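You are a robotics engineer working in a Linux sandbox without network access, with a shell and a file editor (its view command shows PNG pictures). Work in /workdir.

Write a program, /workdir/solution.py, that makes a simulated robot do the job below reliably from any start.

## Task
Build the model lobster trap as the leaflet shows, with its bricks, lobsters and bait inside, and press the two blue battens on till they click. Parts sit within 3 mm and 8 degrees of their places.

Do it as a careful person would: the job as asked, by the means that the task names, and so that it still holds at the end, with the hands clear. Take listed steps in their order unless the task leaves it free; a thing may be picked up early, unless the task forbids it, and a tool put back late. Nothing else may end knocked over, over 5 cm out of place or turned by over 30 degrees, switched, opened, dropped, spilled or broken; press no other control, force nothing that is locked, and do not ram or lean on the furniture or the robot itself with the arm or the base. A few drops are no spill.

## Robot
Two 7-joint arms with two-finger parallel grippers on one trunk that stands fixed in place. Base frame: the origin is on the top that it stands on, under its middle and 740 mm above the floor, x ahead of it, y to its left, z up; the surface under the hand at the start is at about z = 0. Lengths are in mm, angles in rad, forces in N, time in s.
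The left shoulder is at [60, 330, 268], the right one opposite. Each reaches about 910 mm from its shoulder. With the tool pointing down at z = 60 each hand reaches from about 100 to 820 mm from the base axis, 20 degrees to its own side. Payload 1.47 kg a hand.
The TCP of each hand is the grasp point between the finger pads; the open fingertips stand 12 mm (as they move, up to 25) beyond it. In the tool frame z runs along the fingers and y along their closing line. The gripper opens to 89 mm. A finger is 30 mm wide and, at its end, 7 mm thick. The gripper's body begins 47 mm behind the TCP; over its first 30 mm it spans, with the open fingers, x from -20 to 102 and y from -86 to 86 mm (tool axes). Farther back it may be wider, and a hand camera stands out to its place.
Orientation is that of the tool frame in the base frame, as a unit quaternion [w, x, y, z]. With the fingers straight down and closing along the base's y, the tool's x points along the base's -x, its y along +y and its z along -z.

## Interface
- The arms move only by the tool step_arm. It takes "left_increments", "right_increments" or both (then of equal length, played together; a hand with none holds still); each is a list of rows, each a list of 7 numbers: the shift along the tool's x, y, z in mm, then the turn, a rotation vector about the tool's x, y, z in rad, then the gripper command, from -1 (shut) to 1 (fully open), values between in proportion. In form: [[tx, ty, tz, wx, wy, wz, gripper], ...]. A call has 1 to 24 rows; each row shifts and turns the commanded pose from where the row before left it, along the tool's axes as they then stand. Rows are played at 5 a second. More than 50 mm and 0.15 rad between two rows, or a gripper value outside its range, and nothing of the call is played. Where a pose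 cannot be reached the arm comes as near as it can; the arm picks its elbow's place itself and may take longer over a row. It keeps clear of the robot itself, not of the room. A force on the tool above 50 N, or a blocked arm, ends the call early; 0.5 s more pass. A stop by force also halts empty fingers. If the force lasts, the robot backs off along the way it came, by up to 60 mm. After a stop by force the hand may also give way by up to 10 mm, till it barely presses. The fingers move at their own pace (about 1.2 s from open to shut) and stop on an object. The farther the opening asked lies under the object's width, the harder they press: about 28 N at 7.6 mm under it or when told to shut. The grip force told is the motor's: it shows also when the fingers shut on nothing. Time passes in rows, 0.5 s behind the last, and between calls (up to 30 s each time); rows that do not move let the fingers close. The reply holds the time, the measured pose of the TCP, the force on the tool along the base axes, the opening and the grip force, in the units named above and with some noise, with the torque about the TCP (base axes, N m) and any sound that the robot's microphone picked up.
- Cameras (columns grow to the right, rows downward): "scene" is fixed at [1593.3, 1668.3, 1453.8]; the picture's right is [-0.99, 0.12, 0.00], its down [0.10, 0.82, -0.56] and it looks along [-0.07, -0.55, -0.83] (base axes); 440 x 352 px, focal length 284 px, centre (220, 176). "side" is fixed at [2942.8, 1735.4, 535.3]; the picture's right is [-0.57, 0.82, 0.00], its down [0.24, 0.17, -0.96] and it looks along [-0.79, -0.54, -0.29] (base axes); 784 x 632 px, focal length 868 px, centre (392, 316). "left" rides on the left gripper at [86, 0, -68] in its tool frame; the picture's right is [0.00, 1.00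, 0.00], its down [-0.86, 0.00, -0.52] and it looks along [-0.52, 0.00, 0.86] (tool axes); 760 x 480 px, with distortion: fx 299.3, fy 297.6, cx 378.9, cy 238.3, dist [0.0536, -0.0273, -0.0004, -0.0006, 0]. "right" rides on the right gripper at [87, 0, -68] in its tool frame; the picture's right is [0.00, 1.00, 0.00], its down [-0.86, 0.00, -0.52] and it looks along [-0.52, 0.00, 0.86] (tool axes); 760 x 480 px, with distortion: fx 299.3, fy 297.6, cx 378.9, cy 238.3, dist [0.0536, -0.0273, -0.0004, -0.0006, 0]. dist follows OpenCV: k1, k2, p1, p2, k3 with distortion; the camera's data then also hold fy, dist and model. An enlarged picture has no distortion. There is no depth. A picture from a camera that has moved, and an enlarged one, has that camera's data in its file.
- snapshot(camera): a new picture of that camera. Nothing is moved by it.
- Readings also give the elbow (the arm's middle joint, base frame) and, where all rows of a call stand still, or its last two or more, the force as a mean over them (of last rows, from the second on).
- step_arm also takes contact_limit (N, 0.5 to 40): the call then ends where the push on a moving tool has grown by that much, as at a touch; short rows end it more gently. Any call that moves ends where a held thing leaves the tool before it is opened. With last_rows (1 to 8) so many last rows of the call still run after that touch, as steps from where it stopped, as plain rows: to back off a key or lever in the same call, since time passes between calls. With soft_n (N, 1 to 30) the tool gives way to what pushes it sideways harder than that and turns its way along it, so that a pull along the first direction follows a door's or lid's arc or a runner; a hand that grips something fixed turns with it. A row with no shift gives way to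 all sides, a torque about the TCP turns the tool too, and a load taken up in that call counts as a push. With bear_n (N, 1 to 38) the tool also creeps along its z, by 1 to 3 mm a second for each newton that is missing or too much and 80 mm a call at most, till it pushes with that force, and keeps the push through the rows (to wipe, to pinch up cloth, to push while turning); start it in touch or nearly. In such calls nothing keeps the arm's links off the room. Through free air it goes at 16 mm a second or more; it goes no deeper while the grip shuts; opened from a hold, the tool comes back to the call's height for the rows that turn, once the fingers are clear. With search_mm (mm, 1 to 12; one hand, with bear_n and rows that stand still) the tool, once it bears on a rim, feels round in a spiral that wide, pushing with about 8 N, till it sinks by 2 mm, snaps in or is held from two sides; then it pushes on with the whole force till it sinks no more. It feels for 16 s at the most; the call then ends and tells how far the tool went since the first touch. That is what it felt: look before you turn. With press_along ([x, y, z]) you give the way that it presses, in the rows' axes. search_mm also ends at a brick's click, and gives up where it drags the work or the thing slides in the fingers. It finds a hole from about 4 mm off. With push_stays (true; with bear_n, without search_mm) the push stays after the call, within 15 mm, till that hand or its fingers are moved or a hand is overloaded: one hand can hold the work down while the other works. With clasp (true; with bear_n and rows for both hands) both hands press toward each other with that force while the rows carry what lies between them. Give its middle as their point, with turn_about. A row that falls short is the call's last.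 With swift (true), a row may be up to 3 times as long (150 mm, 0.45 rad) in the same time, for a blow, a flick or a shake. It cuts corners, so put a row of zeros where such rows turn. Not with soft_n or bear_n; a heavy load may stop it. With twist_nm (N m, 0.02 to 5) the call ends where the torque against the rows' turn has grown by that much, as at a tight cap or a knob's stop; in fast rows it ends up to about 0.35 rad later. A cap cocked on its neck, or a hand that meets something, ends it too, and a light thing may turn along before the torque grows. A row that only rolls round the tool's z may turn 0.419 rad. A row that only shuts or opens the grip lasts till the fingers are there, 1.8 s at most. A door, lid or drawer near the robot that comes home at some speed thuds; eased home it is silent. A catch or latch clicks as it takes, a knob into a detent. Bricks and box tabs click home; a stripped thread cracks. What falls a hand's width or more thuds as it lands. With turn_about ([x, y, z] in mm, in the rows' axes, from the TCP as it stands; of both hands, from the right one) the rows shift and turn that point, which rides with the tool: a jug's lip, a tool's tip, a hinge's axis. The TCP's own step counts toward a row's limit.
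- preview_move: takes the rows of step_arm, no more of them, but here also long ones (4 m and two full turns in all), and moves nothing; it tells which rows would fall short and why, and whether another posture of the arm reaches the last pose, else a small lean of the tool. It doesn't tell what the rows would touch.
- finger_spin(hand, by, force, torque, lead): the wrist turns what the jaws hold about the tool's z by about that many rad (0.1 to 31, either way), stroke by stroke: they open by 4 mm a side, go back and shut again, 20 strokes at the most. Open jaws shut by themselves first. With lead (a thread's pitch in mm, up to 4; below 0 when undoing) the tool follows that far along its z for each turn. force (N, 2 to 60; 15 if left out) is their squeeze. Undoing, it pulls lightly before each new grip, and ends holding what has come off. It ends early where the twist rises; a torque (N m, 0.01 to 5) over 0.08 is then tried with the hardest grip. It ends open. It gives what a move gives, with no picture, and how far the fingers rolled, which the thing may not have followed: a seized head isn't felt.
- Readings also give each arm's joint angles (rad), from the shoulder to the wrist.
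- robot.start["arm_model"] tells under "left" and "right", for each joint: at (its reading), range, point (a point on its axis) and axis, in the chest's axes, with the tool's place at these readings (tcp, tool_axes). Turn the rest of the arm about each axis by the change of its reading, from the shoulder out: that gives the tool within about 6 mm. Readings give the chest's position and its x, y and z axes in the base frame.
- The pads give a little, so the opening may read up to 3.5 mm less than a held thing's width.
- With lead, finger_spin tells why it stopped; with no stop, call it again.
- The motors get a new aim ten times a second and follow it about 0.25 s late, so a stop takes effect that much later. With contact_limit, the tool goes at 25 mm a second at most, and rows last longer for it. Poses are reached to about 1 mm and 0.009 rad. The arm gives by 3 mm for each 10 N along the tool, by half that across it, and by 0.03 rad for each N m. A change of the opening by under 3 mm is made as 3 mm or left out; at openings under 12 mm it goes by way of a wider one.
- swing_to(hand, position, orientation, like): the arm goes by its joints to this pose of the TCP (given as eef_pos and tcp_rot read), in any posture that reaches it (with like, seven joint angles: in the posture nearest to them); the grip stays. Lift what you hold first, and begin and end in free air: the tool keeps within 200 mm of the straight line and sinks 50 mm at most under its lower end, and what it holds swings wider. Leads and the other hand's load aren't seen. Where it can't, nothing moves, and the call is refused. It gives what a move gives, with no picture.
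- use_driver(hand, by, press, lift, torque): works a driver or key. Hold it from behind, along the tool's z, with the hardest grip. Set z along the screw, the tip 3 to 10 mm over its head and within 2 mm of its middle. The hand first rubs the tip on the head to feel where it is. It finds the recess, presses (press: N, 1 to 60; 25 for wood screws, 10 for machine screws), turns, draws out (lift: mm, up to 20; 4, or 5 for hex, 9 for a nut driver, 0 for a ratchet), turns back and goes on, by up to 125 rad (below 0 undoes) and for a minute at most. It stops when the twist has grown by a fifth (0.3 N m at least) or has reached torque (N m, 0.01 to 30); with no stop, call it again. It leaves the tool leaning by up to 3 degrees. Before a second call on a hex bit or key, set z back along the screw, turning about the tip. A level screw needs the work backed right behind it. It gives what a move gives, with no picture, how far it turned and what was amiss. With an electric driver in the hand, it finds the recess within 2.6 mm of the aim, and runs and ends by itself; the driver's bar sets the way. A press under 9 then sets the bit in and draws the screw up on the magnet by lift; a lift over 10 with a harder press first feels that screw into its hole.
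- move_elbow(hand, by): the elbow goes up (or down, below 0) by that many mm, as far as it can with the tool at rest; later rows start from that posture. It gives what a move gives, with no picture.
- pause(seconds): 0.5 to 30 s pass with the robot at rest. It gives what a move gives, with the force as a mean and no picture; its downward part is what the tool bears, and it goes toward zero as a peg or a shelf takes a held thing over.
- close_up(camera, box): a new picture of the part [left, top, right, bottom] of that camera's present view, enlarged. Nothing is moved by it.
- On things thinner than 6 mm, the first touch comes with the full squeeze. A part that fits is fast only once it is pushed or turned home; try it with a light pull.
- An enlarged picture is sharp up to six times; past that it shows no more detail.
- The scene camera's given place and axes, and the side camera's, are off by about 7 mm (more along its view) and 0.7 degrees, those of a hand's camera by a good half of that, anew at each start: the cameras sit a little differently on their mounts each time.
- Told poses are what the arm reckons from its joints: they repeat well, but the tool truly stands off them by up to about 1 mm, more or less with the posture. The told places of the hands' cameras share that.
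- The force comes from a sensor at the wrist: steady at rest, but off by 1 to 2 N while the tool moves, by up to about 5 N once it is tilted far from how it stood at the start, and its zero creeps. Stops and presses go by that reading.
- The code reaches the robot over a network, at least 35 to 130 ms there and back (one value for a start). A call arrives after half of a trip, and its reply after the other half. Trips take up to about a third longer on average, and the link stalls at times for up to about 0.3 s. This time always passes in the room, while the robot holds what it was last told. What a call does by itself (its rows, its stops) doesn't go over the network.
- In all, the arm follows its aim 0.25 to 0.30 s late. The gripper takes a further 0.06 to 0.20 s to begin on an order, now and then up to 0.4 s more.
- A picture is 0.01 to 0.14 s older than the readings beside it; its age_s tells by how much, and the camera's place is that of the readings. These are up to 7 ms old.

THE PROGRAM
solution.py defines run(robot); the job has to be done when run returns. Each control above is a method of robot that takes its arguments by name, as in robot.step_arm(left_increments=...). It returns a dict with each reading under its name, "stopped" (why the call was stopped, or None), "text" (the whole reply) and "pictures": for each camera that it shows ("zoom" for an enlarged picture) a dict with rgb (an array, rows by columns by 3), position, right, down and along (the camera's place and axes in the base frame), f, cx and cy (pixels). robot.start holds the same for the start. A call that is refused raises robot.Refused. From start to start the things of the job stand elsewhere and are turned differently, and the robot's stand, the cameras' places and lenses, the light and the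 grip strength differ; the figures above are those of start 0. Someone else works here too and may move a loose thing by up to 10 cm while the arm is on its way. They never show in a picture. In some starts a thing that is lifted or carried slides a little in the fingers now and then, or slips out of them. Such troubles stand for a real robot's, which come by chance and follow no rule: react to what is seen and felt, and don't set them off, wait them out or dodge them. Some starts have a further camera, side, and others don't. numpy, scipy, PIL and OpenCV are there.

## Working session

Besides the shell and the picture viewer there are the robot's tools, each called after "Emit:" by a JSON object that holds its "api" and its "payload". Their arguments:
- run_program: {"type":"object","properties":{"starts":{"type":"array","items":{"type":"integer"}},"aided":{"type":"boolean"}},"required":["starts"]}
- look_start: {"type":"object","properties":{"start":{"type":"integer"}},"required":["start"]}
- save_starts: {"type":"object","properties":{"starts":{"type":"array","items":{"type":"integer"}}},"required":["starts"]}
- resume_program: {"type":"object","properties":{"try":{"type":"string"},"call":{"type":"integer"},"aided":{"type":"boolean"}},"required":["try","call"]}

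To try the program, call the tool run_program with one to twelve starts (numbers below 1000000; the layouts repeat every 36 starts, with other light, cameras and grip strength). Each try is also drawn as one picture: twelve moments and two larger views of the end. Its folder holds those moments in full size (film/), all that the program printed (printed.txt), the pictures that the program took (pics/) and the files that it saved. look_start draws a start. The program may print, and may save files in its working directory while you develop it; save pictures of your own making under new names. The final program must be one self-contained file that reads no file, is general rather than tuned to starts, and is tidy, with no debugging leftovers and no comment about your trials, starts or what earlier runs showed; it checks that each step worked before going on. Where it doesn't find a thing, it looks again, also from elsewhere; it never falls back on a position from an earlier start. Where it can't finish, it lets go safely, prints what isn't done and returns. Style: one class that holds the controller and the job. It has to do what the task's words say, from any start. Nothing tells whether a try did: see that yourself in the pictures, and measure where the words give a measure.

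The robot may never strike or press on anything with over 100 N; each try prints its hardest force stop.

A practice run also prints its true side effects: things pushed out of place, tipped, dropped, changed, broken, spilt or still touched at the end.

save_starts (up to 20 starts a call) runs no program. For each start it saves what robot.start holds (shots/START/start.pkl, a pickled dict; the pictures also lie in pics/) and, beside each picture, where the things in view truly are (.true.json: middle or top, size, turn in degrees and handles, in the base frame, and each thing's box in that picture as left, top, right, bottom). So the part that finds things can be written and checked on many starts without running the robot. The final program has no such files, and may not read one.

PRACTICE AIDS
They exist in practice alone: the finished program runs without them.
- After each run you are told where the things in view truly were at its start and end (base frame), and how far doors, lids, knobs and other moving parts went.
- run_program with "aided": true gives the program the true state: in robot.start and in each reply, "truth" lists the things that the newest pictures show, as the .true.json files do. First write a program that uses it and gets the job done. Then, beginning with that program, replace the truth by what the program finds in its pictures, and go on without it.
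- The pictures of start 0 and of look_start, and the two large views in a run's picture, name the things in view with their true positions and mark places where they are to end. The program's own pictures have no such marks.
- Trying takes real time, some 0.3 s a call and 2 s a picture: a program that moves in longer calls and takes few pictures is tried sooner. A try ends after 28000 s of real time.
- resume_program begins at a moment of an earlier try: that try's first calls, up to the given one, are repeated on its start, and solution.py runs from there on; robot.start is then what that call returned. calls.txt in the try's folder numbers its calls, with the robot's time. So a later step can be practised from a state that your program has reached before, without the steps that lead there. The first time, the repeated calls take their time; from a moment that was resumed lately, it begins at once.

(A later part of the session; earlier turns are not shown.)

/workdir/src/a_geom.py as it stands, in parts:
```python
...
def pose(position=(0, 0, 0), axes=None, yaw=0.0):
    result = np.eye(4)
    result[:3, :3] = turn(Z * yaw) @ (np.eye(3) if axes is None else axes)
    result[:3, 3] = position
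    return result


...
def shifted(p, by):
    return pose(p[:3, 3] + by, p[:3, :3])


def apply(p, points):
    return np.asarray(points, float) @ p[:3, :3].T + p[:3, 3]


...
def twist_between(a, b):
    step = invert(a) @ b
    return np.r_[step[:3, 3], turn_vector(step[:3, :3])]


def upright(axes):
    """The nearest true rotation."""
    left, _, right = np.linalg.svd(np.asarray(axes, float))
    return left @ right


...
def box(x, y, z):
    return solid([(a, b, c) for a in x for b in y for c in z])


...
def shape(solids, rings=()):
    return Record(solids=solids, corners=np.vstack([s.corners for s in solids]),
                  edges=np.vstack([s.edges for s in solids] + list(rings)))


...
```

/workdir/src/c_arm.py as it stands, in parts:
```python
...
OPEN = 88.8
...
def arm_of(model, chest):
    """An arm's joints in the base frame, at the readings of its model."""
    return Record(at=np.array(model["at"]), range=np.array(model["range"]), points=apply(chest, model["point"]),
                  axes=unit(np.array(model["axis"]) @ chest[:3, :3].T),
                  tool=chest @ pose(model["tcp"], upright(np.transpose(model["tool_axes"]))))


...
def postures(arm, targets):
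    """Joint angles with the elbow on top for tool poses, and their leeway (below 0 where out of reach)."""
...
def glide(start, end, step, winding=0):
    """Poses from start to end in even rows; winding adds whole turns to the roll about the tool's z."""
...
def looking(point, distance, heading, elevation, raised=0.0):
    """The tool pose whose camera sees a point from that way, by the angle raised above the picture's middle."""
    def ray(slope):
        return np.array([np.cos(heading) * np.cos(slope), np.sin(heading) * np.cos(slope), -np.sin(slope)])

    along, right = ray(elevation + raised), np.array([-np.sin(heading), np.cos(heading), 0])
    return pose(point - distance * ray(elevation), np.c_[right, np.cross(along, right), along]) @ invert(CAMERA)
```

```bash
cd /workdir && cat >> src/a_geom.py <<'EOF'


# ---------------------------------------------------------------- height maps

def relief(bodies, middle, half, step, growth):
    """The height of the table and of bodies (shape, pose) round a point; the bodies are widened by growth."""
    corner, count = np.asarray(middle[:2], float) - half, int(2 * half / step) + 1
    heights = np.zeros((count, count))
    for form, where in bodies:
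        for part in form.solids:
            corners = apply(where, part.corners)
            low = np.clip(np.ceil((corners[:, :2].min(0) - growth - corner) / step), 0, count).astype(int)
            high = np.clip(np.floor((corners[:, :2].max(0) + growth - corner) / step) + 1, 0, count).astype(int)
            if (high > low).all():
                normals = part.planes[:, :3] @ where[:3, :3].T
                level = normals @ where[:3, 3] - part.planes[:, 3] + growth * np.hypot(normals[:, 0], normals[:, 1])
                x, y = (corner[k] + step * np.arange(low[k], high[k]) for k in (0, 1))
                rise = np.where(np.abs(normals[:, 2]) < 1e-5, 1e-5, normals[:, 2])
                z = (level - x[:, None, None] * normals[:, 0] - y[:, None] * normals[:, 1]) / rise
                top = np.minimum(z[..., rise > 0].min(2), corners[:, 2].max())
                patch = heights[low[0]:high[0], low[1]:high[1]]
                patch[:] = np.maximum(patch, np.where(top >= z[..., rise < 0].max(2), top, 0))
    return Record(corner=corner, step=step, heights=heights)


def headroom(ground, points):
    """The least height of each set of points above a height map."""
    cells = np.clip(np.rint((points[..., :2] - ground.corner) / ground.step).astype(int), 0, len(ground.heights) - 1)
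    return (points[..., 2] - ground.heights[cells[..., 0], cells[..., 1]]).min(-1)
EOF
cat > src/x_motion.py <<'EOF'


HANDS = {"left": 1, "right": -1}
DOWN = np.diag([-1.0, 1.0, -1.0])
UNSEEN = shape([box((190, 1000), (-900, 900), (0, 280))])


def other(hand):
    return "left" if hand == "right" else "right"


class TrapBuilder:
    def __init__(self, robot):
        self.robot = robot
        self.readings = dict(robot.start)
        chest = pose(self.readings["chest position"], upright(np.transpose(self.readings["chest axes"])))
        self.arm = {hand: arm_of(self.readings["arm_model"][hand], chest) for hand in HANDS}
        self.aim = {hand: self.tool(hand) for hand in HANDS}
        self.opening = dict.fromkeys(HANDS, OPEN)
        self.things = [Record(shape=UNSEEN, pose=pose())]

    def call(self, control, **arguments):
        reply = getattr(self.robot, control)(**arguments)
        self.readings.update(reply)
        return reply

    def tool(self, hand):
        w, x, y, z = self.readings[hand + "_tcp_rot"]
        return pose(self.readings[hand + "_eef_pos"], Rotation.from_quat([x, y, z, w]).as_matrix())

    def joints(self, hand):
        return np.array(self.readings[hand + "_joint angles"], float)

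    def play(self, hand, path, **options):
        grip = 2 * self.opening[hand] / OPEN - 1
        rows = [[*map(float, twist_between(a, b)), grip] for a, b in zip([self.aim[hand]] + path, path)]
        for first in range(0, len(rows), 24):
            if self.call("step_arm", **{hand + "_increments": rows[first:first + 24]}, **options)["stopped"]:
                self.aim[hand] = self.tool(hand)
                return False
        self.aim[hand] = path[-1]
        return True

    def swing(self, hand, target):
        joints, room = postures(self.arm[hand], target[None])
        x, y, z, w = Rotation.from_matrix(target[:3, :3]).as_quat().tolist()
        try:
            reply = self.call("swing_to", hand=hand, position=target[:3, 3].tolist(), orientation=[w, x, y, z], like=joints[0].tolist())
        except self.robot.Refused as e:
            print('refused', e)
            return False
        self.aim[hand] = self.tool(hand) if reply["stopped"] else target
        return not reply["stopped"]
EOF
cat > src/x_survey.py <<'EOF'

import pickle
def run(robot):
    b=TrapBuilder(robot); out=[]
    def rep(h):
        print(h,b.readings['time_s'],b.joints(h),np.round(twist_between(b.aim[h],b.tool(h)),3),b.readings['stopped'])
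    def pic(h):
        r=b.call('close_up',camera=h,box=[0,0,760,480]); p=r['pictures']['zoom']
        n='v%d'%len(out); cv2.imwrite(n+'.png',p['rgb'][:,:,::-1]); d={k:v for k,v in p.items() if k!='rgb'}
        d.update(hand=h,tool=b.tool(h),tools={k:(b.tool(k),b.readings[k+'_finger_gap'],b.joints(k)) for k in HANDS},truth=r.get('truth'))
        pickle.dump(d,open(n+'.pkl','wb')); out.append(n)
    V={h:[looking(np.array([500,s*270,0.]),520,np.radians(-s*a),np.radians(70),0.1) for a in(35,120,210,300)] for h,s in HANDS.items()}
    for h in HANDS:
        rep(h)
        if b.aim[h][2,3]<380: b.play(h,glide(b.aim[h],shifted(b.aim[h],Z*(380-b.aim[h][2,3])),40)); rep(h)
    for h in sorted(HANDS,key=lambda h:-HANDS[h]*b.aim[h][1,3]):
        b.swing(h,V[h][0]); rep(h)
    for h in HANDS:
        pic(h)
        for T in V[h][1:]:
            b.play(h,glide(b.aim[h],T,45)); rep(h); pic(h)
        b.play(h,glide(b.aim[h],pose((380,HANDS[h]*500,400),DOWN,HANDS[h]*np.radians(-200)),45)); rep(h)
    r=b.call('snapshot',camera='scene'); pickle.dump(r.get('truth'),open('truth.pkl','wb'))
EOF
cat src/a_geom.py src/c_arm.py src/x_motion.py src/x_survey.py > solution.py
```

```text
(no output)
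```

Emit:
{"api": "run_program", "payload": {"starts": [0,1,2,3,4,5,6,7,8,9,10,11], "aided": true}}

```text
start 0: the program ran to its end; ended at 36 s after 21 calls; force stops 0; side effects: none; picture: runs/009_start0/film.png
truly, at the start (base frame, mm): trap floor middle [495.0, 69.0, 23.0], turned 166.0 degrees; side panel middle [433.0, -234.0, 52.0], turned 90.0 degrees; side panel middle [383.0, -234.0, 52.0], turned 90.0 degrees; top lath middle [629.0, -233.0, 30.0], turned 90.0 degrees; top lath middle [583.0, -234.0, 30.0], turned 90.0 degrees; top lath middle [537.0, -234.0, 30.0], turned 90.0 degrees; top lath middle [491.0, -234.0, 30.0], turned 90.0 degrees; end frame middle [435.0, 265.0, 61.0], turned 90.0 degrees; end frame middle [435.0, 355.0, 61.0], turned 90.0 degrees; net frame middle [435.0, 310.0, 53.0], turned 90.0 degrees; ballast brick middle [560.0, 270.0, 27.0], turned 90.0 degrees; toy lobster middle [635.0, 290.0, 21.0], turned 90.0 degrees; ballast brick middle [560.0, 355.0, 27.0], turned 90.0 degrees; toy lobster middle [635.0, 400.0, 21.0], turned 90.0 degrees; bait bead middle [565.0, 425.0, 32.0], turned 90.0 degrees; model buoy middle [584.0, 575.0, 15.0], turned 179.0 degrees
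truly, at the end (base frame, mm): trap floor middle [495.0, 69.0, 23.0], turned 166.0 degrees; side panel middle [433.0, -234.0, 52.0], turned 90.0 degrees; side panel middle [383.0, -234.0, 52.0], turned 90.0 degrees; top lath middle [629.0, -233.0, 30.0], turned 90.0 degrees; top lath middle [583.0, -234.0, 30.0], turned 90.0 degrees; top lath middle [537.0, -234.0, 30.0], turned 90.0 degrees; top lath middle [491.0, -234.0, 30.0], turned 90.0 degrees; end frame middle [435.0, 265.0, 61.0], turned 90.0 degrees; end frame middle [435.0, 355.0, 61.0], turned 90.0 degrees; net frame middle [435.0, 310.0, 53.0], turned 90.0 degrees; ballast brick middle [560.0, 270.0, 27.0], turned 90.0 degrees; toy lobster middle [635.0, 290.0, 21.0], turned 90.0 degrees; ballast brick middle [560.0, 355.0, 27.0], turned 90.0 degrees; toy lobster middle [635.0, 400.0, 21.0], turned 90.0 degrees; bait bead middle [565.0, 425.0, 32.0], turned 90.0 degrees; model buoy middle [584.0, 575.0, 15.0], turned 179.0 degrees
left 0.0 [-0.696 -0.403  0.337  2.128  0.131  1.4    2.731] [0. 0. 0. 0. 0. 0.] None
left 1.1 [-0.702 -0.382  0.325  1.96   0.119  1.545  2.738] [ 0.     0.    -0.1   -0.     0.    -0.002] None
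right 1.1 [ 0.442  0.141  0.264  1.62  -0.033  1.386 -2.429] [0. 0. 0. 0. 0. 0.] None
right 2.1 [ 0.447  0.173  0.271  1.401 -0.042  1.576 -2.426] [ 0.199  0.198  0.501  0.     0.    -0.002] None
left 3.9 [ 0.073 -0.201  0.019  1.74  -0.145  1.855  2.599] [-0.761 -0.196  0.012  0.002 -0.001 -0.   ] None
right 10.3 [ 0.061 -0.206  0.031  1.747 -0.148  1.852  2.597] [ 0.282 -0.14   0.329  0.004  0.001 -0.001] None
left 13.3 [ 0.11  -0.035 -0.066  1.649 -0.269  1.398  1.119] [ 0.205  0.17   0.201  0.002 -0.002  0.002] None
left 16.5 [ 0.169  0.044  0.005  1.59   0.106  1.234 -0.374] [ 0.184 -0.227 -0.119 -0.001 -0.002  0.002] None
left 19.7 [ 0.227 -0.138 -0.002  1.712  0.281  1.656 -1.862] [ 0.361  0.083 -0.483 -0.002  0.001  0.004] None
left 23.1 [-0.236 -0.365 -0.195  1.899 -0.066  1.602 -0.768] [ 0.008 -0.854 -0.6   -0.004  0.001 -0.001] None
right 26.1 [ 0.099 -0.037 -0.056  1.651 -0.271  1.398  1.121] [-0.287  0.163  0.365 -0.005  0.    -0.002] None
right 29.2 [ 0.159  0.045  0.014  1.587  0.108  1.237 -0.374] [ 0.31   0.24   0.233  0.003 -0.003 -0.002] None
right 32.5 [ 0.215 -0.141  0.007  1.719  0.286  1.653 -1.866] [-0.57  -0.62   0.07   0.001  0.004 -0.003] None
right 35.9 [-0.244 -0.367 -0.188  1.902 -0.063  1.6   -0.77 ] [ 0.145  0.478 -0.5    0.003  0.005  0.001] None

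start 1: the program ran to its end; ended at 35 s after 21 calls; force stops 0; side effects: none; picture: runs/009_start1/film.png
truly, at the start (base frame, mm): trap floor middle [495.0, 60.0, 23.0], turned 79.0 degrees; side panel middle [436.0, -247.0, 52.0], turned 88.0 degrees; side panel middle [386.0, -245.0, 52.0], turned 88.0 degrees; top lath middle [632.0, -255.0, 30.0], turned 88.0 degrees; top lath middle [586.0, -253.0, 30.0], turned 88.0 degrees; top lath middle [540.0, -251.0, 30.0], turned 88.0 degrees; top lath middle [494.0, -249.0, 30.0], turned 88.0 degrees; end frame middle [404.0, 261.0, 61.0], turned 91.0 degrees; end frame middle [403.0, 351.0, 61.0], turned 91.0 degrees; net frame middle [403.0, 306.0, 53.0], turned 91.0 degrees; ballast brick middle [690.0, 332.0, 9.0], turned 86.0 degrees; toy lobster middle [604.0, 288.0, 21.0], turned 91.0 degrees; ballast brick middle [514.0, 315.0, 27.0], turned -28.0 degrees; toy lobster middle [602.0, 398.0, 21.0], turned 91.0 degrees; bait bead middle [508.0, 397.0, 32.0], turned -115.0 degrees; model buoy middle [532.0, 472.0, 53.0], turned 91.0 degrees
truly, at the end (base frame, mm): trap floor middle [495.0, 60.0, 23.0], turned 79.0 degrees; side panel middle [436.0, -247.0, 52.0], turned 88.0 degrees; side panel middle [386.0, -245.0, 52.0], turned 88.0 degrees; top lath middle [632.0, -255.0, 30.0], turned 88.0 degrees; top lath middle [586.0, -253.0, 30.0], turned 88.0 degrees; top lath middle [540.0, -251.0, 30.0], turned 88.0 degrees; top lath middle [494.0, -249.0, 30.0], turned 88.0 degrees; end frame middle [404.0, 261.0, 61.0], turned 91.0 degrees; end frame middle [403.0, 351.0, 61.0], turned 91.0 degrees; net frame middle [403.0, 306.0, 53.0], turned 91.0 degrees; ballast brick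 middle [690.0, 332.0, 9.0], turned 86.0 degrees; toy lobster middle [604.0, 288.0, 21.0], turned 91.0 degrees; ballast brick middle [514.0, 315.0, 27.0], turned -28.0 degrees; toy lobster middle [602.0, 398.0, 21.0], turned 91.0 degrees; bait bead middle [508.0, 397.0, 32.0], turned -115.0 degrees; model buoy middle [532.0, 472.0, 53.0], turned 91.0 degrees
left 0.0 [-0.185 -0.415 -0.038  2.339 -0.016  1.22   2.927] [0. 0. 0. 0. 0. 0.] None
left 1.2 [-0.199 -0.403 -0.024  2.002 -0.009  1.545  2.92 ] [ 0.3 -0.1  0.7  0.   0.   0. ] None
right 1.2 [ 0.312  0.351  0.37   1.513 -0.129  1.302 -2.443] [0.  0.1 0.1 0.  0.  0. ] None
right 2.5 [ 0.36   0.417  0.384  1.08  -0.152  1.67  -2.443] [0.1 0.5 0.8 0.  0.  0. ] None
left 3.6 [ 0.082 -0.206  0.014  1.745 -0.152  1.854  2.601] [ 0.246 -0.131 -0.623 -0.007 -0.002  0.   ] None
right 10.1 [ 0.079 -0.206  0.014  1.745 -0.152  1.854  2.597] [ 0.368 -0.443  0.355  0.005 -0.001 -0.003] None
left 13.0 [ 0.117 -0.038 -0.075  1.653 -0.269  1.393  1.117] [ 0.591 -0.154 -0.518 -0.001 -0.001  0.004] None
left 16.1 [ 0.178  0.044 -0.002  1.592  0.103  1.232 -0.375] [ 0.236 -0.017  0.524  0.001 -0.002  0.006] None
left 19.2 [ 0.232 -0.14  -0.007  1.717  0.279  1.653 -1.859] [-0.244  0.556  0.065 -0.002 -0.002  0.001] None
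left 22.6 [-0.229 -0.365 -0.199  1.899 -0.07   1.602 -0.766] [ 0.171 -0.701 -0.4   -0.002  0.     0.001] None
right 25.6 [ 0.115 -0.037 -0.073  1.653 -0.265  1.395  1.115] [-0.085 -0.096  0.217  0.    -0.003 -0.004] None
right 28.7 [ 0.178  0.042  0.     1.595  0.103  1.23  -0.37 ] [-0.301 -0.37   0.674 -0.003 -0.003 -0.002] None
right 31.8 [ 0.232 -0.141 -0.005  1.717  0.279  1.651 -1.864] [-0.279 -0.693  0.054  0.002 -0.004 -0.007] None
right 35.1 [-0.23  -0.363 -0.199  1.897 -0.068  1.604 -0.768] [-0.248  0.974 -0.3    0.006 -0.001 -0.001] None

start 2: the program ran to its end; ended at 40 s after 21 calls; force stops 0; side effects: none; picture: runs/009_start2/film.png
truly, at the start (base frame, mm): trap floor middle [477.0, -39.0, 23.0], turned 91.0 degrees; side panel middle [434.0, -352.0, 52.0], turned 90.0 degrees; side panel middle [384.0, -352.0, 52.0], turned 90.0 degrees; top lath middle [630.0, -353.0, 30.0], turned 90.0 degrees; top lath middle [584.0, -353.0, 30.0], turned 90.0 degrees; top lath middle [538.0, -352.0, 30.0], turned 90.0 degrees; top lath middle [492.0, -352.0, 30.0], turned 90.0 degrees; end frame middle [431.0, 168.0, 61.0], turned 87.0 degrees; end frame middle [436.0, 258.0, 61.0], turned 87.0 degrees; net frame middle [433.0, 213.0, 53.0], turned 87.0 degrees; ballast brick middle [708.0, 317.0, 9.0], turned 94.0 degrees; toy lobster middle [632.0, 182.0, 21.0], turned 87.0 degrees; ballast brick middle [543.0, 170.0, 27.0], turned 157.0 degrees; toy lobster middle [638.0, 292.0, 21.0], turned 87.0 degrees; bait bead middle [557.0, 331.0, 32.0], turned -96.0 degrees; model buoy middle [573.0, 370.0, 53.0], turned 87.0 degrees
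truly, at the end (base frame, mm): trap floor middle [477.0, -39.0, 23.0], turned 91.0 degrees; side panel middle [434.0, -352.0, 52.0], turned 90.0 degrees; side panel middle [384.0, -352.0, 52.0], turned 90.0 degrees; top lath middle [630.0, -353.0, 30.0], turned 90.0 degrees; top lath middle [584.0, -353.0, 30.0], turned 90.0 degrees; top lath middle [538.0, -352.0, 30.0], turned 90.0 degrees; top lath middle [492.0, -352.0, 30.0], turned 90.0 degrees; end frame middle [431.0, 168.0, 61.0], turned 87.0 degrees; end frame middle [436.0, 258.0, 61.0], turned 87.0 degrees; net frame middle [433.0, 213.0, 53.0], turned 87.0 degrees; ballast brick middle [708.0, 317.0, 9.0], turned 94.0 degrees; toy lobster middle [632.0, 182.0, 21.0], turned 87.0 degrees; ballast brick middle [543.0, 170.0, 27.0], turned 157.0 degrees; toy lobster middle [638.0, 292.0, 21.0], turned 87.0 degrees; bait bead middle [557.0, 331.0, 32.0], turned -96.0 degrees; model buoy middle [573.0, 370.0, 53.0], turned 87.0 degrees
left 0.0 [ 1.206 -0.625 -0.681  2.133 -0.377  1.524 -2.496] [0. 0. 0. 0. 0. 0.] None
left 1.0 [ 1.215 -0.592 -0.653  2.    -0.347  1.627 -2.513] [ 0.1 -0.3  0.1  0.   0.   0. ] None
right 1.0 [ 0.834 -0.279 -0.176  2.091 -0.049  1.326 -2.461] [-0.1    0.1    0.1    0.     0.002 -0.   ] None
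right 2.0 [ 0.833 -0.262 -0.166  1.874 -0.042  1.525 -2.464] [0.3   0.099 0.3   0.    0.    0.   ] None
left 8.5 [ 0.14  -0.199 -0.038  1.738 -0.157  1.861  2.609] [ 0.328  0.557 -0.075 -0.     0.004 -0.001] None
right 15.0 [ 0.054 -0.201  0.033  1.74  -0.143  1.857  2.594] [ 0.404 -0.279 -0.157 -0.005  0.    -0.   ] None
left 17.9 [ 0.173 -0.033 -0.126  1.646 -0.272  1.403  1.121] [ 0.073  0.32  -0.257  0.005  0.     0.002] None
left 21.0 [ 0.229  0.042 -0.054  1.593  0.105  1.23  -0.374] [ 0.269  0.033  0.116  0.003 -0.003  0.003] None
left 24.2 [ 0.283 -0.143 -0.052  1.721  0.274  1.648 -1.854] [ 0.212  0.529  0.099 -0.001 -0.001 -0.   ] None
left 27.5 [-0.185 -0.368 -0.234  1.899 -0.079  1.604 -0.756] [-0.239 -0.658 -0.5   -0.006  0.001 -0.001] None
right 30.4 [ 0.094 -0.035 -0.054  1.649 -0.262  1.398  1.117] [-0.027 -0.096  0.026  0.    -0.005  0.   ] None
right 33.5 [ 0.161  0.04   0.019  1.597  0.099  1.227 -0.367] [ 0.003 -0.666  0.662 -0.004  0.001 -0.001] None
right 36.6 [ 0.213 -0.145  0.009  1.723  0.284  1.648 -1.862] [-0.263 -0.47  -0.046 -0.004 -0.001 -0.   ] None
right 40.0 [-0.246 -0.367 -0.188  1.904 -0.061  1.597 -0.77 ] [ 0.324  0.863 -0.1    0.001  0.006  0.003] None

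start 3: the program ran to its end; ended at 42 s after 20 calls; force stops 0; side effects: none; picture: runs/009_start3/film.png
truly, at the start (base frame, mm): trap floor middle [441.0, -24.0, 23.0], turned 143.0 degrees; side panel middle [620.0, -270.0, 52.0], turned 132.0 degrees; side panel middle [583.0, -304.0, 52.0], turned 132.0 degrees; top lath middle [765.0, -139.0, 30.0], turned 132.0 degrees; top lath middle [731.0, -170.0, 30.0], turned 132.0 degrees; top lath middle [697.0, -201.0, 30.0], turned 132.0 degrees; top lath middle [663.0, -232.0, 30.0], turned 132.0 degrees; end frame middle [262.0, 71.0, 61.0], turned 135.0 degrees; end frame middle [198.0, 134.0, 61.0], turned 135.0 degrees; net frame middle [230.0, 102.0, 53.0], turned 135.0 degrees; ballast brick middle [413.0, 315.0, 12.0], turned -46.0 degrees; toy lobster middle [385.0, 230.0, 21.0], turned 135.0 degrees; ballast brick middle [286.0, 223.0, 27.0], turned 135.0 degrees; toy lobster middle [307.0, 308.0, 21.0], turned 135.0 degrees; bait bead middle [240.0, 276.0, 32.0], turned 135.0 degrees; model buoy middle [205.0, 311.0, 53.0], turned 135.0 degrees
truly, at the end (base frame, mm): trap floor middle [441.0, -24.0, 23.0], turned 143.0 degrees; side panel middle [620.0, -270.0, 52.0], turned 132.0 degrees; side panel middle [583.0, -304.0, 52.0], turned 132.0 degrees; top lath middle [765.0, -139.0, 30.0], turned 132.0 degrees; top lath middle [731.0, -170.0, 30.0], turned 132.0 degrees; top lath middle [697.0, -201.0, 30.0], turned 132.0 degrees; top lath middle [663.0, -232.0, 30.0], turned 132.0 degrees; end frame middle [262.0, 71.0, 61.0], turned 135.0 degrees; end frame middle [198.0, 134.0, 61.0], turned 135.0 degrees; net frame middle [230.0, 102.0, 53.0], turned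 135.0 degrees; ballast brick middle [413.0, 315.0, 12.0], turned -46.0 degrees; toy lobster middle [385.0, 230.0, 21.0], turned 135.0 degrees; ballast brick middle [286.0, 223.0, 27.0], turned 135.0 degrees; toy lobster middle [307.0, 308.0, 21.0], turned 135.0 degrees; bait bead middle [240.0, 276.0, 32.0], turned 135.0 degrees; model buoy middle [205.0, 311.0, 53.0], turned 135.0 degrees
left 0.0 [ 1.201 -0.656 -0.723  2.272 -0.419  1.407 -2.477] [0. 0. 0. 0. 0. 0.] None
left 1.3 [ 1.216 -0.604 -0.653  2.007 -0.353  1.63  -2.51 ] [ 0.001 -0.4    0.001  0.002 -0.002  0.002] None
right 1.3 [ 1.429 -1.311 -0.536  1.822 -0.826  2.405 -2.538] [0. 0. 0. 0. 0. 0.] None
right 7.9 [ 0.11  -0.202 -0.014  1.74  -0.152  1.857  2.602] [ 0.195 -0.23  -0.429  0.001 -0.002 -0.001] None
left 14.5 [ 9.400e-02 -2.010e-01  2.000e-03  1.740e+00 -1.520e-01  1.859e+00
  2.601e+00] [ 0.208 -0.188 -0.216 -0.001  0.002  0.001] None
left 17.6 [ 0.127 -0.035 -0.086  1.648 -0.265  1.398  1.117] [ 0.309 -0.054 -0.186  0.001 -0.004 -0.   ] None
left 20.9 [ 0.188  0.045 -0.01   1.59   0.099  1.232 -0.363] [ 0.612  0.316  0.743  0.004 -0.003 -0.002] None
left 24.2 [ 0.239 -0.143 -0.014  1.723  0.281  1.646 -1.861] [-0.542  0.123  0.183  0.004 -0.001  0.   ] None
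left 27.6 [-0.222 -0.368 -0.204  1.904 -0.073  1.597 -0.766] [ 0.256 -1.051  0.2    0.002  0.002  0.003] None
right 30.7 [ 0.147 -0.037 -0.101  1.651 -0.271  1.395  1.121] [ 0.079 -0.183 -0.151 -0.002  0.003 -0.002] None
right 33.9 [ 0.206  0.044 -0.031  1.59   0.105  1.234 -0.372] [ 0.336 -0.206  0.241 -0.    -0.004 -0.004] None
right 37.2 [ 0.262 -0.14  -0.031  1.716  0.276  1.651 -1.854] [-0.125 -0.11  -0.422  0.002 -0.002  0.002] None
right 41.4 [-0.204 -0.365 -0.216  1.901 -0.077  1.602 -0.761] [ 0.786  0.18   0.1    0.003 -0.004 -0.003] None

start 4: the program ran to its end; ended at 40 s after 21 calls; force stops 0; side effects: none; picture: runs/009_start4/film.png
truly, at the start (base frame, mm): trap floor middle [511.0, 76.0, 23.0], turned 95.0 degrees; side panel middle [448.0, -253.0, 52.0], turned 90.0 degrees; side panel middle [398.0, -253.0, 52.0], turned 90.0 degrees; top lath middle [644.0, -253.0, 30.0], turned 90.0 degrees; top lath middle [598.0, -253.0, 30.0], turned 90.0 degrees; top lath middle [552.0, -253.0, 30.0], turned 90.0 degrees; top lath middle [506.0, -253.0, 30.0], turned 90.0 degrees; end frame middle [435.0, 265.0, 61.0], turned 90.0 degrees; end frame middle [435.0, 355.0, 61.0], turned 90.0 degrees; net frame middle [435.0, 310.0, 53.0], turned 90.0 degrees; ballast brick middle [560.0, 270.0, 27.0], turned 90.0 degrees; toy lobster middle [635.0, 290.0, 21.0], turned 90.0 degrees; ballast brick middle [560.0, 355.0, 27.0], turned 90.0 degrees; toy lobster middle [635.0, 400.0, 21.0], turned 90.0 degrees; bait bead middle [561.0, 414.0, 32.0], turned -80.0 degrees; model buoy middle [619.0, 574.0, 15.0], turned -1.0 degrees
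truly, at the end (base frame, mm): trap floor middle [511.0, 76.0, 23.0], turned 95.0 degrees; side panel middle [448.0, -253.0, 52.0], turned 90.0 degrees; side panel middle [398.0, -253.0, 52.0], turned 90.0 degrees; top lath middle [644.0, -253.0, 30.0], turned 90.0 degrees; top lath middle [598.0, -253.0, 30.0], turned 90.0 degrees; top lath middle [552.0, -253.0, 30.0], turned 90.0 degrees; top lath middle [506.0, -253.0, 30.0], turned 90.0 degrees; end frame middle [435.0, 265.0, 61.0], turned 90.0 degrees; end frame middle [435.0, 355.0, 61.0], turned 90.0 degrees; net frame middle [435.0, 310.0, 53.0], turned 90.0 degrees; ballast brick middle [560.0, 270.0, 27.0], turned 90.0 degrees; toy lobster middle [635.0, 290.0, 21.0], turned 90.0 degrees; ballast brick middle [560.0, 355.0, 27.0], turned 90.0 degrees; toy lobster middle [635.0, 400.0, 21.0], turned 90.0 degrees; bait bead middle [561.0, 414.0, 32.0], turned -80.0 degrees; model buoy middle [619.0, 574.0, 15.0], turned -1.0 degrees
left 0.0 [ 1.016 -0.691 -0.838  2.218 -0.496  1.447 -2.765] [0. 0. 0. 0. 0. 0.] None
left 1.2 [ 1.037 -0.632 -0.764  1.96  -0.422  1.66  -2.803] [ 0.002 -0.5   -0.6    0.002  0.     0.   ] None
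right 1.2 [ 0.623 -0.176  0.068  2.023  0.012  1.293 -2.456] [0. 0. 0. 0. 0. 0.] None
right 2.4 [ 0.62  -0.161  0.07   1.778  0.01   1.524 -2.454] [ 0.3 -0.6  0.4  0.   0.   0. ] None
left 9.2 [ 0.127 -0.202 -0.026  1.744 -0.157  1.857  2.606] [-0.063  0.148  0.224 -0.003  0.003  0.003] None
right 15.6 [ 0.065 -0.202  0.026  1.742 -0.148  1.857  2.601] [ 0.27  -0.254 -0.197  0.002  0.003  0.004] None
left 18.5 [ 0.161 -0.037 -0.115  1.651 -0.269  1.395  1.121] [ 0.123  0.716 -0.033  0.001 -0.    -0.   ] None
left 21.5 [ 0.216  0.042 -0.042  1.593  0.105  1.23  -0.377] [-0.075  0.01   0.011  0.    -0.002  0.008] None
left 24.6 [ 0.271 -0.138 -0.042  1.714  0.278  1.653 -1.859] [ 0.126 -0.227  0.072 -0.003  0.003  0.005] None
left 27.9 [-0.197 -0.367 -0.223  1.897 -0.079  1.604 -0.754] [ 0.059 -1.299 -0.9   -0.002 -0.002 -0.003] None
right 30.7 [ 0.105 -0.037 -0.061  1.651 -0.267  1.396  1.115] [-0.554  0.1    0.179 -0.003 -0.001 -0.005] None
right 33.8 [ 0.164  0.04   0.009  1.593  0.11   1.23  -0.372] [ 0.263 -0.17   0.01   0.003  0.003  0.002] None
right 36.8 [ 0.222 -0.145  0.003  1.724  0.283  1.646 -1.862] [ 0.367 -0.516  0.355 -0.003 -0.    -0.004] None
right 40.0 [-0.239 -0.365 -0.192  1.899 -0.066  1.6   -0.771] [ 0.453  0.803 -0.4    0.002  0.    -0.003] None

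start 5: the program ran to its end; ended at 35 s after 21 calls; force stops 0; side effects: none; picture: runs/009_start5/film.png
truly, at the start (base frame, mm): trap floor middle [525.0, 27.0, 23.0], turned 87.0 degrees; side panel middle [436.0, -267.0, 52.0], turned 88.0 degrees; side panel middle [386.0, -266.0, 52.0], turned 88.0 degrees; top lath middle [632.0, -273.0, 30.0], turned 88.0 degrees; top lath middle [586.0, -272.0, 30.0], turned 88.0 degrees; top lath middle [540.0, -270.0, 30.0], turned 88.0 degrees; top lath middle [494.0, -269.0, 30.0], turned 88.0 degrees; end frame middle [435.0, 215.0, 61.0], turned 90.0 degrees; end frame middle [435.0, 305.0, 61.0], turned 90.0 degrees; net frame middle [435.0, 260.0, 53.0], turned 90.0 degrees; ballast brick middle [560.0, 220.0, 27.0], turned 90.0 degrees; toy lobster middle [635.0, 240.0, 21.0], turned 90.0 degrees; ballast brick middle [582.0, 309.0, 27.0], turned -96.0 degrees; toy lobster middle [635.0, 350.0, 21.0], turned 90.0 degrees; bait bead middle [552.0, 407.0, 32.0], turned -155.0 degrees; model buoy middle [599.0, 507.0, 15.0], turned -28.0 degrees
truly, at the end (base frame, mm): trap floor middle [525.0, 27.0, 23.0], turned 87.0 degrees; side panel middle [436.0, -267.0, 52.0], turned 88.0 degrees; side panel middle [386.0, -266.0, 52.0], turned 88.0 degrees; top lath middle [632.0, -273.0, 30.0], turned 88.0 degrees; top lath middle [586.0, -272.0, 30.0], turned 88.0 degrees; top lath middle [540.0, -270.0, 30.0], turned 88.0 degrees; top lath middle [494.0, -269.0, 30.0], turned 88.0 degrees; end frame middle [435.0, 215.0, 61.0], turned 90.0 degrees; end frame middle [435.0, 305.0, 61.0], turned 90.0 degrees; net frame middle [435.0, 260.0, 53.0], turned 90.0 degrees; ballast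 brick middle [560.0, 220.0, 27.0], turned 90.0 degrees; toy lobster middle [635.0, 240.0, 21.0], turned 90.0 degrees; ballast brick middle [582.0, 309.0, 27.0], turned -96.0 degrees; toy lobster middle [635.0, 350.0, 21.0], turned 90.0 degrees; bait bead middle [552.0, 407.0, 32.0], turned -155.0 degrees; model buoy middle [599.0, 507.0, 15.0], turned -28.0 degrees
left 0.0 [-0.958 -0.634  0.703  2.271  0.398  1.395  2.707] [0. 0. 0. 0. 0. 0.] None
left 1.2 [-0.977 -0.588  0.639  2.005  0.337  1.623  2.735] [0.201 0.3   0.    0.    0.    0.   ] None
right 1.2 [ 0.81  -0.248 -0.138  1.96  -0.035  1.426 -2.457] [0. 0. 0. 0. 0. 0.] None
right 2.1 [ 0.808 -0.236 -0.134  1.85  -0.031  1.522 -2.461] [ 0.3   -0.201  0.299  0.     0.     0.   ] None
left 4.1 [ 0.08  -0.201  0.01   1.74  -0.145  1.857  2.597] [ 0.155 -0.049 -0.128  0.004 -0.002 -0.001] None
right 10.5 [ 0.073 -0.201  0.019  1.742 -0.148  1.857  2.597] [ 0.137 -0.23  -0.238 -0.    -0.    -0.001] None
left 13.4 [ 0.115 -0.033 -0.072  1.648 -0.269  1.4    1.121] [-0.029  0.356  0.548  0.005 -0.002  0.002] None
left 16.5 [ 0.176  0.044  0.     1.592  0.108  1.23  -0.375] [ 0.386  0.603  0.465 -0.003  0.001  0.006] None
left 19.6 [ 0.23  -0.145 -0.005  1.724  0.281  1.648 -1.864] [ 0.148  0.666  0.184  0.001 -0.002  0.006] None
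left 22.9 [-0.23  -0.365 -0.199  1.902 -0.068  1.599 -0.764] [ 0.453 -0.803  0.3   -0.004  0.003 -0.001] None
right 25.8 [ 0.112 -0.037 -0.07   1.649 -0.267  1.396  1.114] [ 0.636  0.304  0.227 -0.002 -0.002 -0.004] None
right 29.0 [ 0.175  0.038  0.003  1.599  0.105  1.227 -0.374] [-0.284 -0.643  0.366 -0.001 -0.    -0.004] None
right 32.1 [ 0.229 -0.141 -0.003  1.717  0.283  1.651 -1.862] [ 0.404 -0.12  -0.156  0.     0.002 -0.003] None
right 35.4 [-0.232 -0.367 -0.195  1.902 -0.072  1.597 -0.766] [ 0.359  0.769 -0.4   -0.002 -0.    -0.001] None

start 6: the program ran to its end; ended at 40 s after 21 calls; force stops 0; side effects: none; picture: runs/009_start6/film.png
truly, at the start (base frame, mm): trap floor middle [563.0, 51.0, 23.0], turned 5.0 degrees; side panel middle [450.0, -249.0, 52.0], turned 88.0 degrees; side panel middle [400.0, -247.0, 52.0], turned 88.0 degrees; top lath middle [646.0, -255.0, 30.0], turned 88.0 degrees; top lath middle [600.0, -254.0, 30.0], turned 88.0 degrees; top lath middle [554.0, -252.0, 30.0], turned 88.0 degrees; top lath middle [508.0, -251.0, 30.0], turned 88.0 degrees; end frame middle [435.0, 265.0, 61.0], turned 90.0 degrees; end frame middle [435.0, 355.0, 61.0], turned 90.0 degrees; net frame middle [435.0, 310.0, 53.0], turned 90.0 degrees; ballast brick middle [560.0, 270.0, 27.0], turned 90.0 degrees; toy lobster middle [635.0, 290.0, 21.0], turned 90.0 degrees; ballast brick middle [566.0, 328.0, 27.0], turned -169.0 degrees; toy lobster middle [635.0, 400.0, 21.0], turned 90.0 degrees; bait bead middle [539.0, 455.0, 32.0], turned -131.0 degrees; model buoy middle [569.0, 577.0, 15.0], turned -1.0 degrees
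truly, at the end (base frame, mm): trap floor middle [563.0, 51.0, 23.0], turned 5.0 degrees; side panel middle [450.0, -249.0, 52.0], turned 88.0 degrees; side panel middle [400.0, -247.0, 52.0], turned 88.0 degrees; top lath middle [646.0, -255.0, 30.0], turned 88.0 degrees; top lath middle [600.0, -254.0, 30.0], turned 88.0 degrees; top lath middle [554.0, -252.0, 30.0], turned 88.0 degrees; top lath middle [508.0, -251.0, 30.0], turned 88.0 degrees; end frame middle [435.0, 265.0, 61.0], turned 90.0 degrees; end frame middle [435.0, 355.0, 61.0], turned 90.0 degrees; net frame middle [435.0, 310.0, 53.0], turned 90.0 degrees; ballast brick middle [560.0, 270.0, 27.0], turned 90.0 degrees; toy lobster middle [635.0, 290.0, 21.0], turned 90.0 degrees; ballast brick middle [566.0, 328.0, 27.0], turned -169.0 degrees; toy lobster middle [635.0, 400.0, 21.0], turned 90.0 degrees; bait bead middle [539.0, 455.0, 32.0], turned -131.0 degrees; model buoy middle [569.0, 577.0, 15.0], turned -1.0 degrees
left 0.0 [ 1.358 -0.885 -0.826  2.121 -0.611  1.689 -2.466] [0. 0. 0. 0. 0. 0.] None
left 1.1 [ 1.374 -0.831 -0.787  1.988 -0.564  1.775 -2.491] [ 0.5 -0.2 -0.1  0.   0.   0. ] None
right 1.1 [ 5.040e-01  1.600e-02  9.300e-02  1.892e+00 -2.000e-03  1.236e+00
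 -2.546e+00] [0.  0.  0.1 0.  0.  0. ] None
right 2.3 [ 0.497  0.03   0.099  1.573 -0.003  1.541 -2.545] [-0.2   -0.4    0.4    0.     0.002  0.   ] None
left 8.8 [ 9.800e-02 -2.020e-01 -2.000e-03  1.742e+00 -1.520e-01  1.859e+00
  2.599e+00] [ 0.263 -0.106 -0.2   -0.001  0.002  0.003] None
right 15.3 [ 0.019 -0.204  0.068  1.744 -0.143  1.852  2.592] [-0.326 -0.017 -0.065  0.006 -0.    -0.   ] None
left 18.2 [ 0.133 -0.033 -0.091  1.646 -0.265  1.4    1.119] [-0.025  0.406  0.236  0.004 -0.005  0.   ] None
left 21.3 [ 0.192  0.04  -0.019  1.599  0.11   1.225 -0.375] [-2.480e-01 -1.770e-01  1.004e+00 -1.000e-03  3.000e-03  0.000e+00] None
left 24.4 [ 0.25  -0.143 -0.023  1.719  0.279  1.651 -1.861] [-0.014  0.816 -0.179 -0.001 -0.001  0.001] None
left 27.7 [-0.215 -0.365 -0.211  1.899 -0.072  1.602 -0.766] [ 0.427 -0.581 -0.5   -0.006  0.001  0.003] None
right 30.6 [ 0.063 -0.037 -0.021  1.649 -0.265  1.395  1.119] [ 0.216 -0.579 -0.214 -0.001  0.    -0.002] None
right 33.9 [ 0.129  0.042  0.049  1.593  0.099  1.229 -0.372] [ 0.811 -0.266  0.385 -0.001 -0.    -0.006] None
right 37.0 [ 0.185 -0.145  0.037  1.723  0.286  1.648 -1.866] [-0.324 -0.16  -0.064 -0.005 -0.002 -0.002] None
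right 40.3 [-0.211 -0.37  -0.213  1.906 -0.073  1.597 -0.761] [-0.017  0.632 -0.1   -0.001  0.004 -0.001] None

start 7: the program ran to its end; ended at 37 s after 21 calls; force stops 0; side effects: none; picture: runs/009_start7/film.png
truly, at the start (base frame, mm): trap floor middle [474.0, 54.0, 23.0], turned 100.0 degrees; side panel middle [432.0, -248.0, 52.0], turned 91.0 degrees; side panel middle [382.0, -249.0, 52.0], turned 91.0 degrees; top lath middle [628.0, -243.0, 30.0], turned 91.0 degrees; top lath middle [582.0, -244.0, 30.0], turned 91.0 degrees; top lath middle [536.0, -246.0, 30.0], turned 91.0 degrees; top lath middle [490.0, -247.0, 30.0], turned 91.0 degrees; end frame middle [423.0, 270.0, 61.0], turned 87.0 degrees; end frame middle [427.0, 359.0, 61.0], turned 87.0 degrees; net frame middle [425.0, 314.0, 53.0], turned 87.0 degrees; ballast brick middle [708.0, 259.0, 12.0], turned -93.0 degrees; toy lobster middle [624.0, 284.0, 21.0], turned 87.0 degrees; ballast brick middle [533.0, 313.0, 27.0], turned -68.0 degrees; toy lobster middle [630.0, 394.0, 21.0], turned 87.0 degrees; bait bead middle [561.0, 422.0, 32.0], turned 87.0 degrees; model buoy middle [564.0, 472.0, 53.0], turned 87.0 degrees
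truly, at the end (base frame, mm): trap floor middle [474.0, 54.0, 23.0], turned 100.0 degrees; side panel middle [432.0, -248.0, 52.0], turned 91.0 degrees; side panel middle [382.0, -249.0, 52.0], turned 91.0 degrees; top lath middle [628.0, -243.0, 30.0], turned 91.0 degrees; top lath middle [582.0, -244.0, 30.0], turned 91.0 degrees; top lath middle [536.0, -246.0, 30.0], turned 91.0 degrees; top lath middle [490.0, -247.0, 30.0], turned 91.0 degrees; end frame middle [423.0, 270.0, 61.0], turned 87.0 degrees; end frame middle [427.0, 359.0, 61.0], turned 87.0 degrees; net frame middle [425.0, 314.0, 53.0], turned 87.0 degrees; ballast brick middle [708.0, 259.0, 12.0], turned -93.0 degrees; toy lobster middle [624.0, 284.0, 21.0], turned 87.0 degrees; ballast brick middle [533.0, 313.0, 27.0], turned -68.0 degrees; toy lobster middle [630.0, 394.0, 21.0], turned 87.0 degrees; bait bead middle [561.0, 422.0, 32.0], turned 87.0 degrees; model buoy middle [564.0, 472.0, 53.0], turned 87.0 degrees
left 0.0 [-0.689 -0.569  0.468  2.334  0.255  1.335  2.794] [0. 0. 0. 0. 0. 0.] None
left 1.3 [-0.709 -0.538  0.426  2.047  0.215  1.592  2.812] [ 0.601 -0.399  0.002  0.    -0.002  0.   ] None
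right 1.3 [ 0.464  0.119  0.22   1.588 -0.028  1.436 -2.456] [0. 0. 0. 0. 0. 0.] None
right 2.5 [ 0.466  0.143  0.225  1.436 -0.033  1.566 -2.452] [-0.001 -0.2   -0.2   -0.    -0.    -0.002] None
left 4.3 [ 0.073 -0.202  0.019  1.742 -0.148  1.855  2.602] [-0.477 -0.032 -0.529 -0.004 -0.001 -0.004] None
right 10.8 [ 0.059 -0.201  0.03   1.742 -0.145  1.857  2.595] [ 0.044 -0.09   0.152 -0.002 -0.001  0.   ] None
left 13.8 [ 0.11  -0.04  -0.068  1.656 -0.265  1.389  1.119] [ 0.024 -0.263 -0.063 -0.002 -0.002  0.001] None
left 17.0 [ 0.175  0.044  0.003  1.588  0.099  1.236 -0.367] [ 0.355  0.293  0.351  0.003 -0.005  0.002] None
left 20.4 [ 0.23  -0.143 -0.005  1.721  0.283  1.651 -1.864] [ 0.142  0.803  0.077 -0.001  0.002  0.006] None
left 23.8 [-0.232 -0.365 -0.197  1.899 -0.066  1.602 -0.766] [ 0.205 -0.607 -0.4   -0.006 -0.001 -0.001] None
right 26.9 [ 0.099 -0.031 -0.056  1.646 -0.267  1.4    1.117] [ 0.326 -0.789  0.238 -0.005 -0.002 -0.002] None
right 30.2 [ 0.162  0.045  0.014  1.588  0.101  1.237 -0.368] [ 0.189 -0.393  0.301 -0.    -0.006 -0.002] None
right 33.5 [ 0.216 -0.145  0.009  1.723  0.281  1.648 -1.864] [ 0.332 -0.653  0.344 -0.002 -0.003 -0.006] None
right 36.9 [-0.244 -0.368 -0.188  1.904 -0.066  1.599 -0.77 ] [-0.18   0.786  0.    -0.     0.002 -0.001] None

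start 8: the program ran to its end; ended at 42 s after 21 calls; force stops 0; side effects: none; picture: runs/009_start8/film.png
truly, at the start (base frame, mm): trap floor middle [503.0, -123.0, 23.0], turned 157.0 degrees; side panel middle [431.0, -425.0, 52.0], turned 88.0 degrees; side panel middle [382.0, -424.0, 52.0], turned 88.0 degrees; top lath middle [627.0, -430.0, 30.0], turned 88.0 degrees; top lath middle [581.0, -429.0, 30.0], turned 88.0 degrees; top lath middle [535.0, -428.0, 30.0], turned 88.0 degrees; top lath middle [489.0, -427.0, 30.0], turned 88.0 degrees; end frame middle [435.0, 65.0, 61.0], turned 90.0 degrees; end frame middle [435.0, 155.0, 61.0], turned 90.0 degrees; net frame middle [435.0, 110.0, 53.0], turned 90.0 degrees; ballast brick middle [560.0, 70.0, 27.0], turned 90.0 degrees; toy lobster middle [635.0, 90.0, 21.0], turned 90.0 degrees; ballast brick middle [546.0, 141.0, 27.0], turned -75.0 degrees; toy lobster middle [635.0, 200.0, 21.0], turned 90.0 degrees; bait bead middle [565.0, 225.0, 32.0], turned 90.0 degrees; model buoy middle [565.0, 275.0, 53.0], turned 90.0 degrees
truly, at the end (base frame, mm): trap floor middle [503.0, -123.0, 23.0], turned 157.0 degrees; side panel middle [431.0, -425.0, 52.0], turned 88.0 degrees; side panel middle [382.0, -424.0, 52.0], turned 88.0 degrees; top lath middle [627.0, -430.0, 30.0], turned 88.0 degrees; top lath middle [581.0, -429.0, 30.0], turned 88.0 degrees; top lath middle [535.0, -428.0, 30.0], turned 88.0 degrees; top lath middle [489.0, -427.0, 30.0], turned 88.0 degrees; end frame middle [435.0, 65.0, 61.0], turned 90.0 degrees; end frame middle [435.0, 155.0, 61.0], turned 90.0 degrees; net frame middle [435.0, 110.0, 53.0], turned 90.0 degrees; ballast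 brick middle [560.0, 70.0, 27.0], turned 90.0 degrees; toy lobster middle [635.0, 90.0, 21.0], turned 90.0 degrees; ballast brick middle [546.0, 141.0, 27.0], turned -75.0 degrees; toy lobster middle [635.0, 200.0, 21.0], turned 90.0 degrees; bait bead middle [565.0, 225.0, 32.0], turned 90.0 degrees; model buoy middle [565.0, 275.0, 53.0], turned 90.0 degrees
left 0.0 [ 0.677 -0.318 -0.267  2.157 -0.086  1.293 -2.693] [0. 0. 0. 0. 0. 0.] None
left 1.3 [ 0.681 -0.3   -0.253  1.901 -0.075  1.531 -2.7  ] [ 0.4 -0.2 -0.1  0.   0.   0. ] None
right 1.3 [ 1.086 -0.627 -0.438  2.21  -0.25   1.513 -2.407] [0. 0. 0. 0. 0. 0.] None
right 2.2 [ 1.093 -0.599 -0.419  2.086 -0.23   1.611 -2.416] [ 0.198  0.601 -0.098  0.    -0.002 -0.   ] None
left 9.0 [ 0.009 -0.204  0.07   1.744 -0.136  1.854  2.588] [ 0.346  0.279  0.035  0.004 -0.003 -0.003] None
right 15.4 [ 0.101 -0.201 -0.003  1.74  -0.154  1.859  2.606] [-0.035  0.376 -0.29   0.     0.004  0.001] None
left 18.5 [ 0.054 -0.038 -0.014  1.653 -0.265  1.393  1.115] [ 0.404  0.12  -0.156 -0.001 -0.001  0.004] None
left 22.0 [ 0.122  0.042  0.054  1.592  0.103  1.236 -0.37 ] [-0.548  0.26   0.077 -0.001 -0.004  0.002] None
left 25.2 [ 0.178 -0.14   0.042  1.716  0.286  1.656 -1.866] [-0.423  0.433  0.01  -0.003 -0.     0.001] None
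left 28.6 [-0.201 -0.365 -0.223  1.899 -0.073  1.602 -0.761] [ 1.880e-01 -1.239e+00  2.000e-01 -6.000e-03  1.000e-03 -1.000e-03] None
right 31.7 [ 0.134 -0.035 -0.093  1.646 -0.269  1.4    1.117] [ 0.705 -0.106 -0.379 -0.002 -0.001 -0.003] None
right 34.9 [ 0.194  0.038 -0.017  1.599  0.106  1.225 -0.37 ] [ 0.408 -0.926 -0.155  0.001  0.005 -0.002] None
right 38.3 [ 0.246 -0.143 -0.017  1.719  0.278  1.648 -1.862] [ 0.062 -0.406 -0.051 -0.001 -0.002 -0.006] None
right 41.7 [-0.216 -0.368 -0.211  1.901 -0.072  1.6   -0.763] [-0.017  0.632 -0.9    0.004  0.003  0.001] None

start 9: the program ran to its end; ended at 43 s after 21 calls; force stops 0; side effects: none; picture: runs/009_start9/film.png
truly, at the start (base frame, mm): trap floor middle [505.0, 66.0, 23.0], turned 89.0 degrees; side panel middle [428.0, -235.0, 52.0], turned 90.0 degrees; side panel middle [378.0, -235.0, 52.0], turned 90.0 degrees; top lath middle [624.0, -235.0, 30.0], turned 90.0 degrees; top lath middle [578.0, -235.0, 30.0], turned 90.0 degrees; top lath middle [532.0, -235.0, 30.0], turned 90.0 degrees; top lath middle [486.0, -235.0, 30.0], turned 90.0 degrees; end frame middle [430.0, 269.0, 61.0], turned 95.0 degrees; end frame middle [422.0, 359.0, 61.0], turned 95.0 degrees; net frame middle [426.0, 314.0, 53.0], turned 95.0 degrees; ballast brick middle [512.0, 214.0, 9.0], turned 178.0 degrees; toy lobster middle [627.0, 313.0, 21.0], turned 95.0 degrees; ballast brick middle [546.0, 370.0, 27.0], turned 95.0 degrees; toy lobster middle [617.0, 422.0, 21.0], turned 95.0 degrees; bait bead middle [530.0, 434.0, 32.0], turned 41.0 degrees; model buoy middle [540.0, 490.0, 53.0], turned 95.0 degrees
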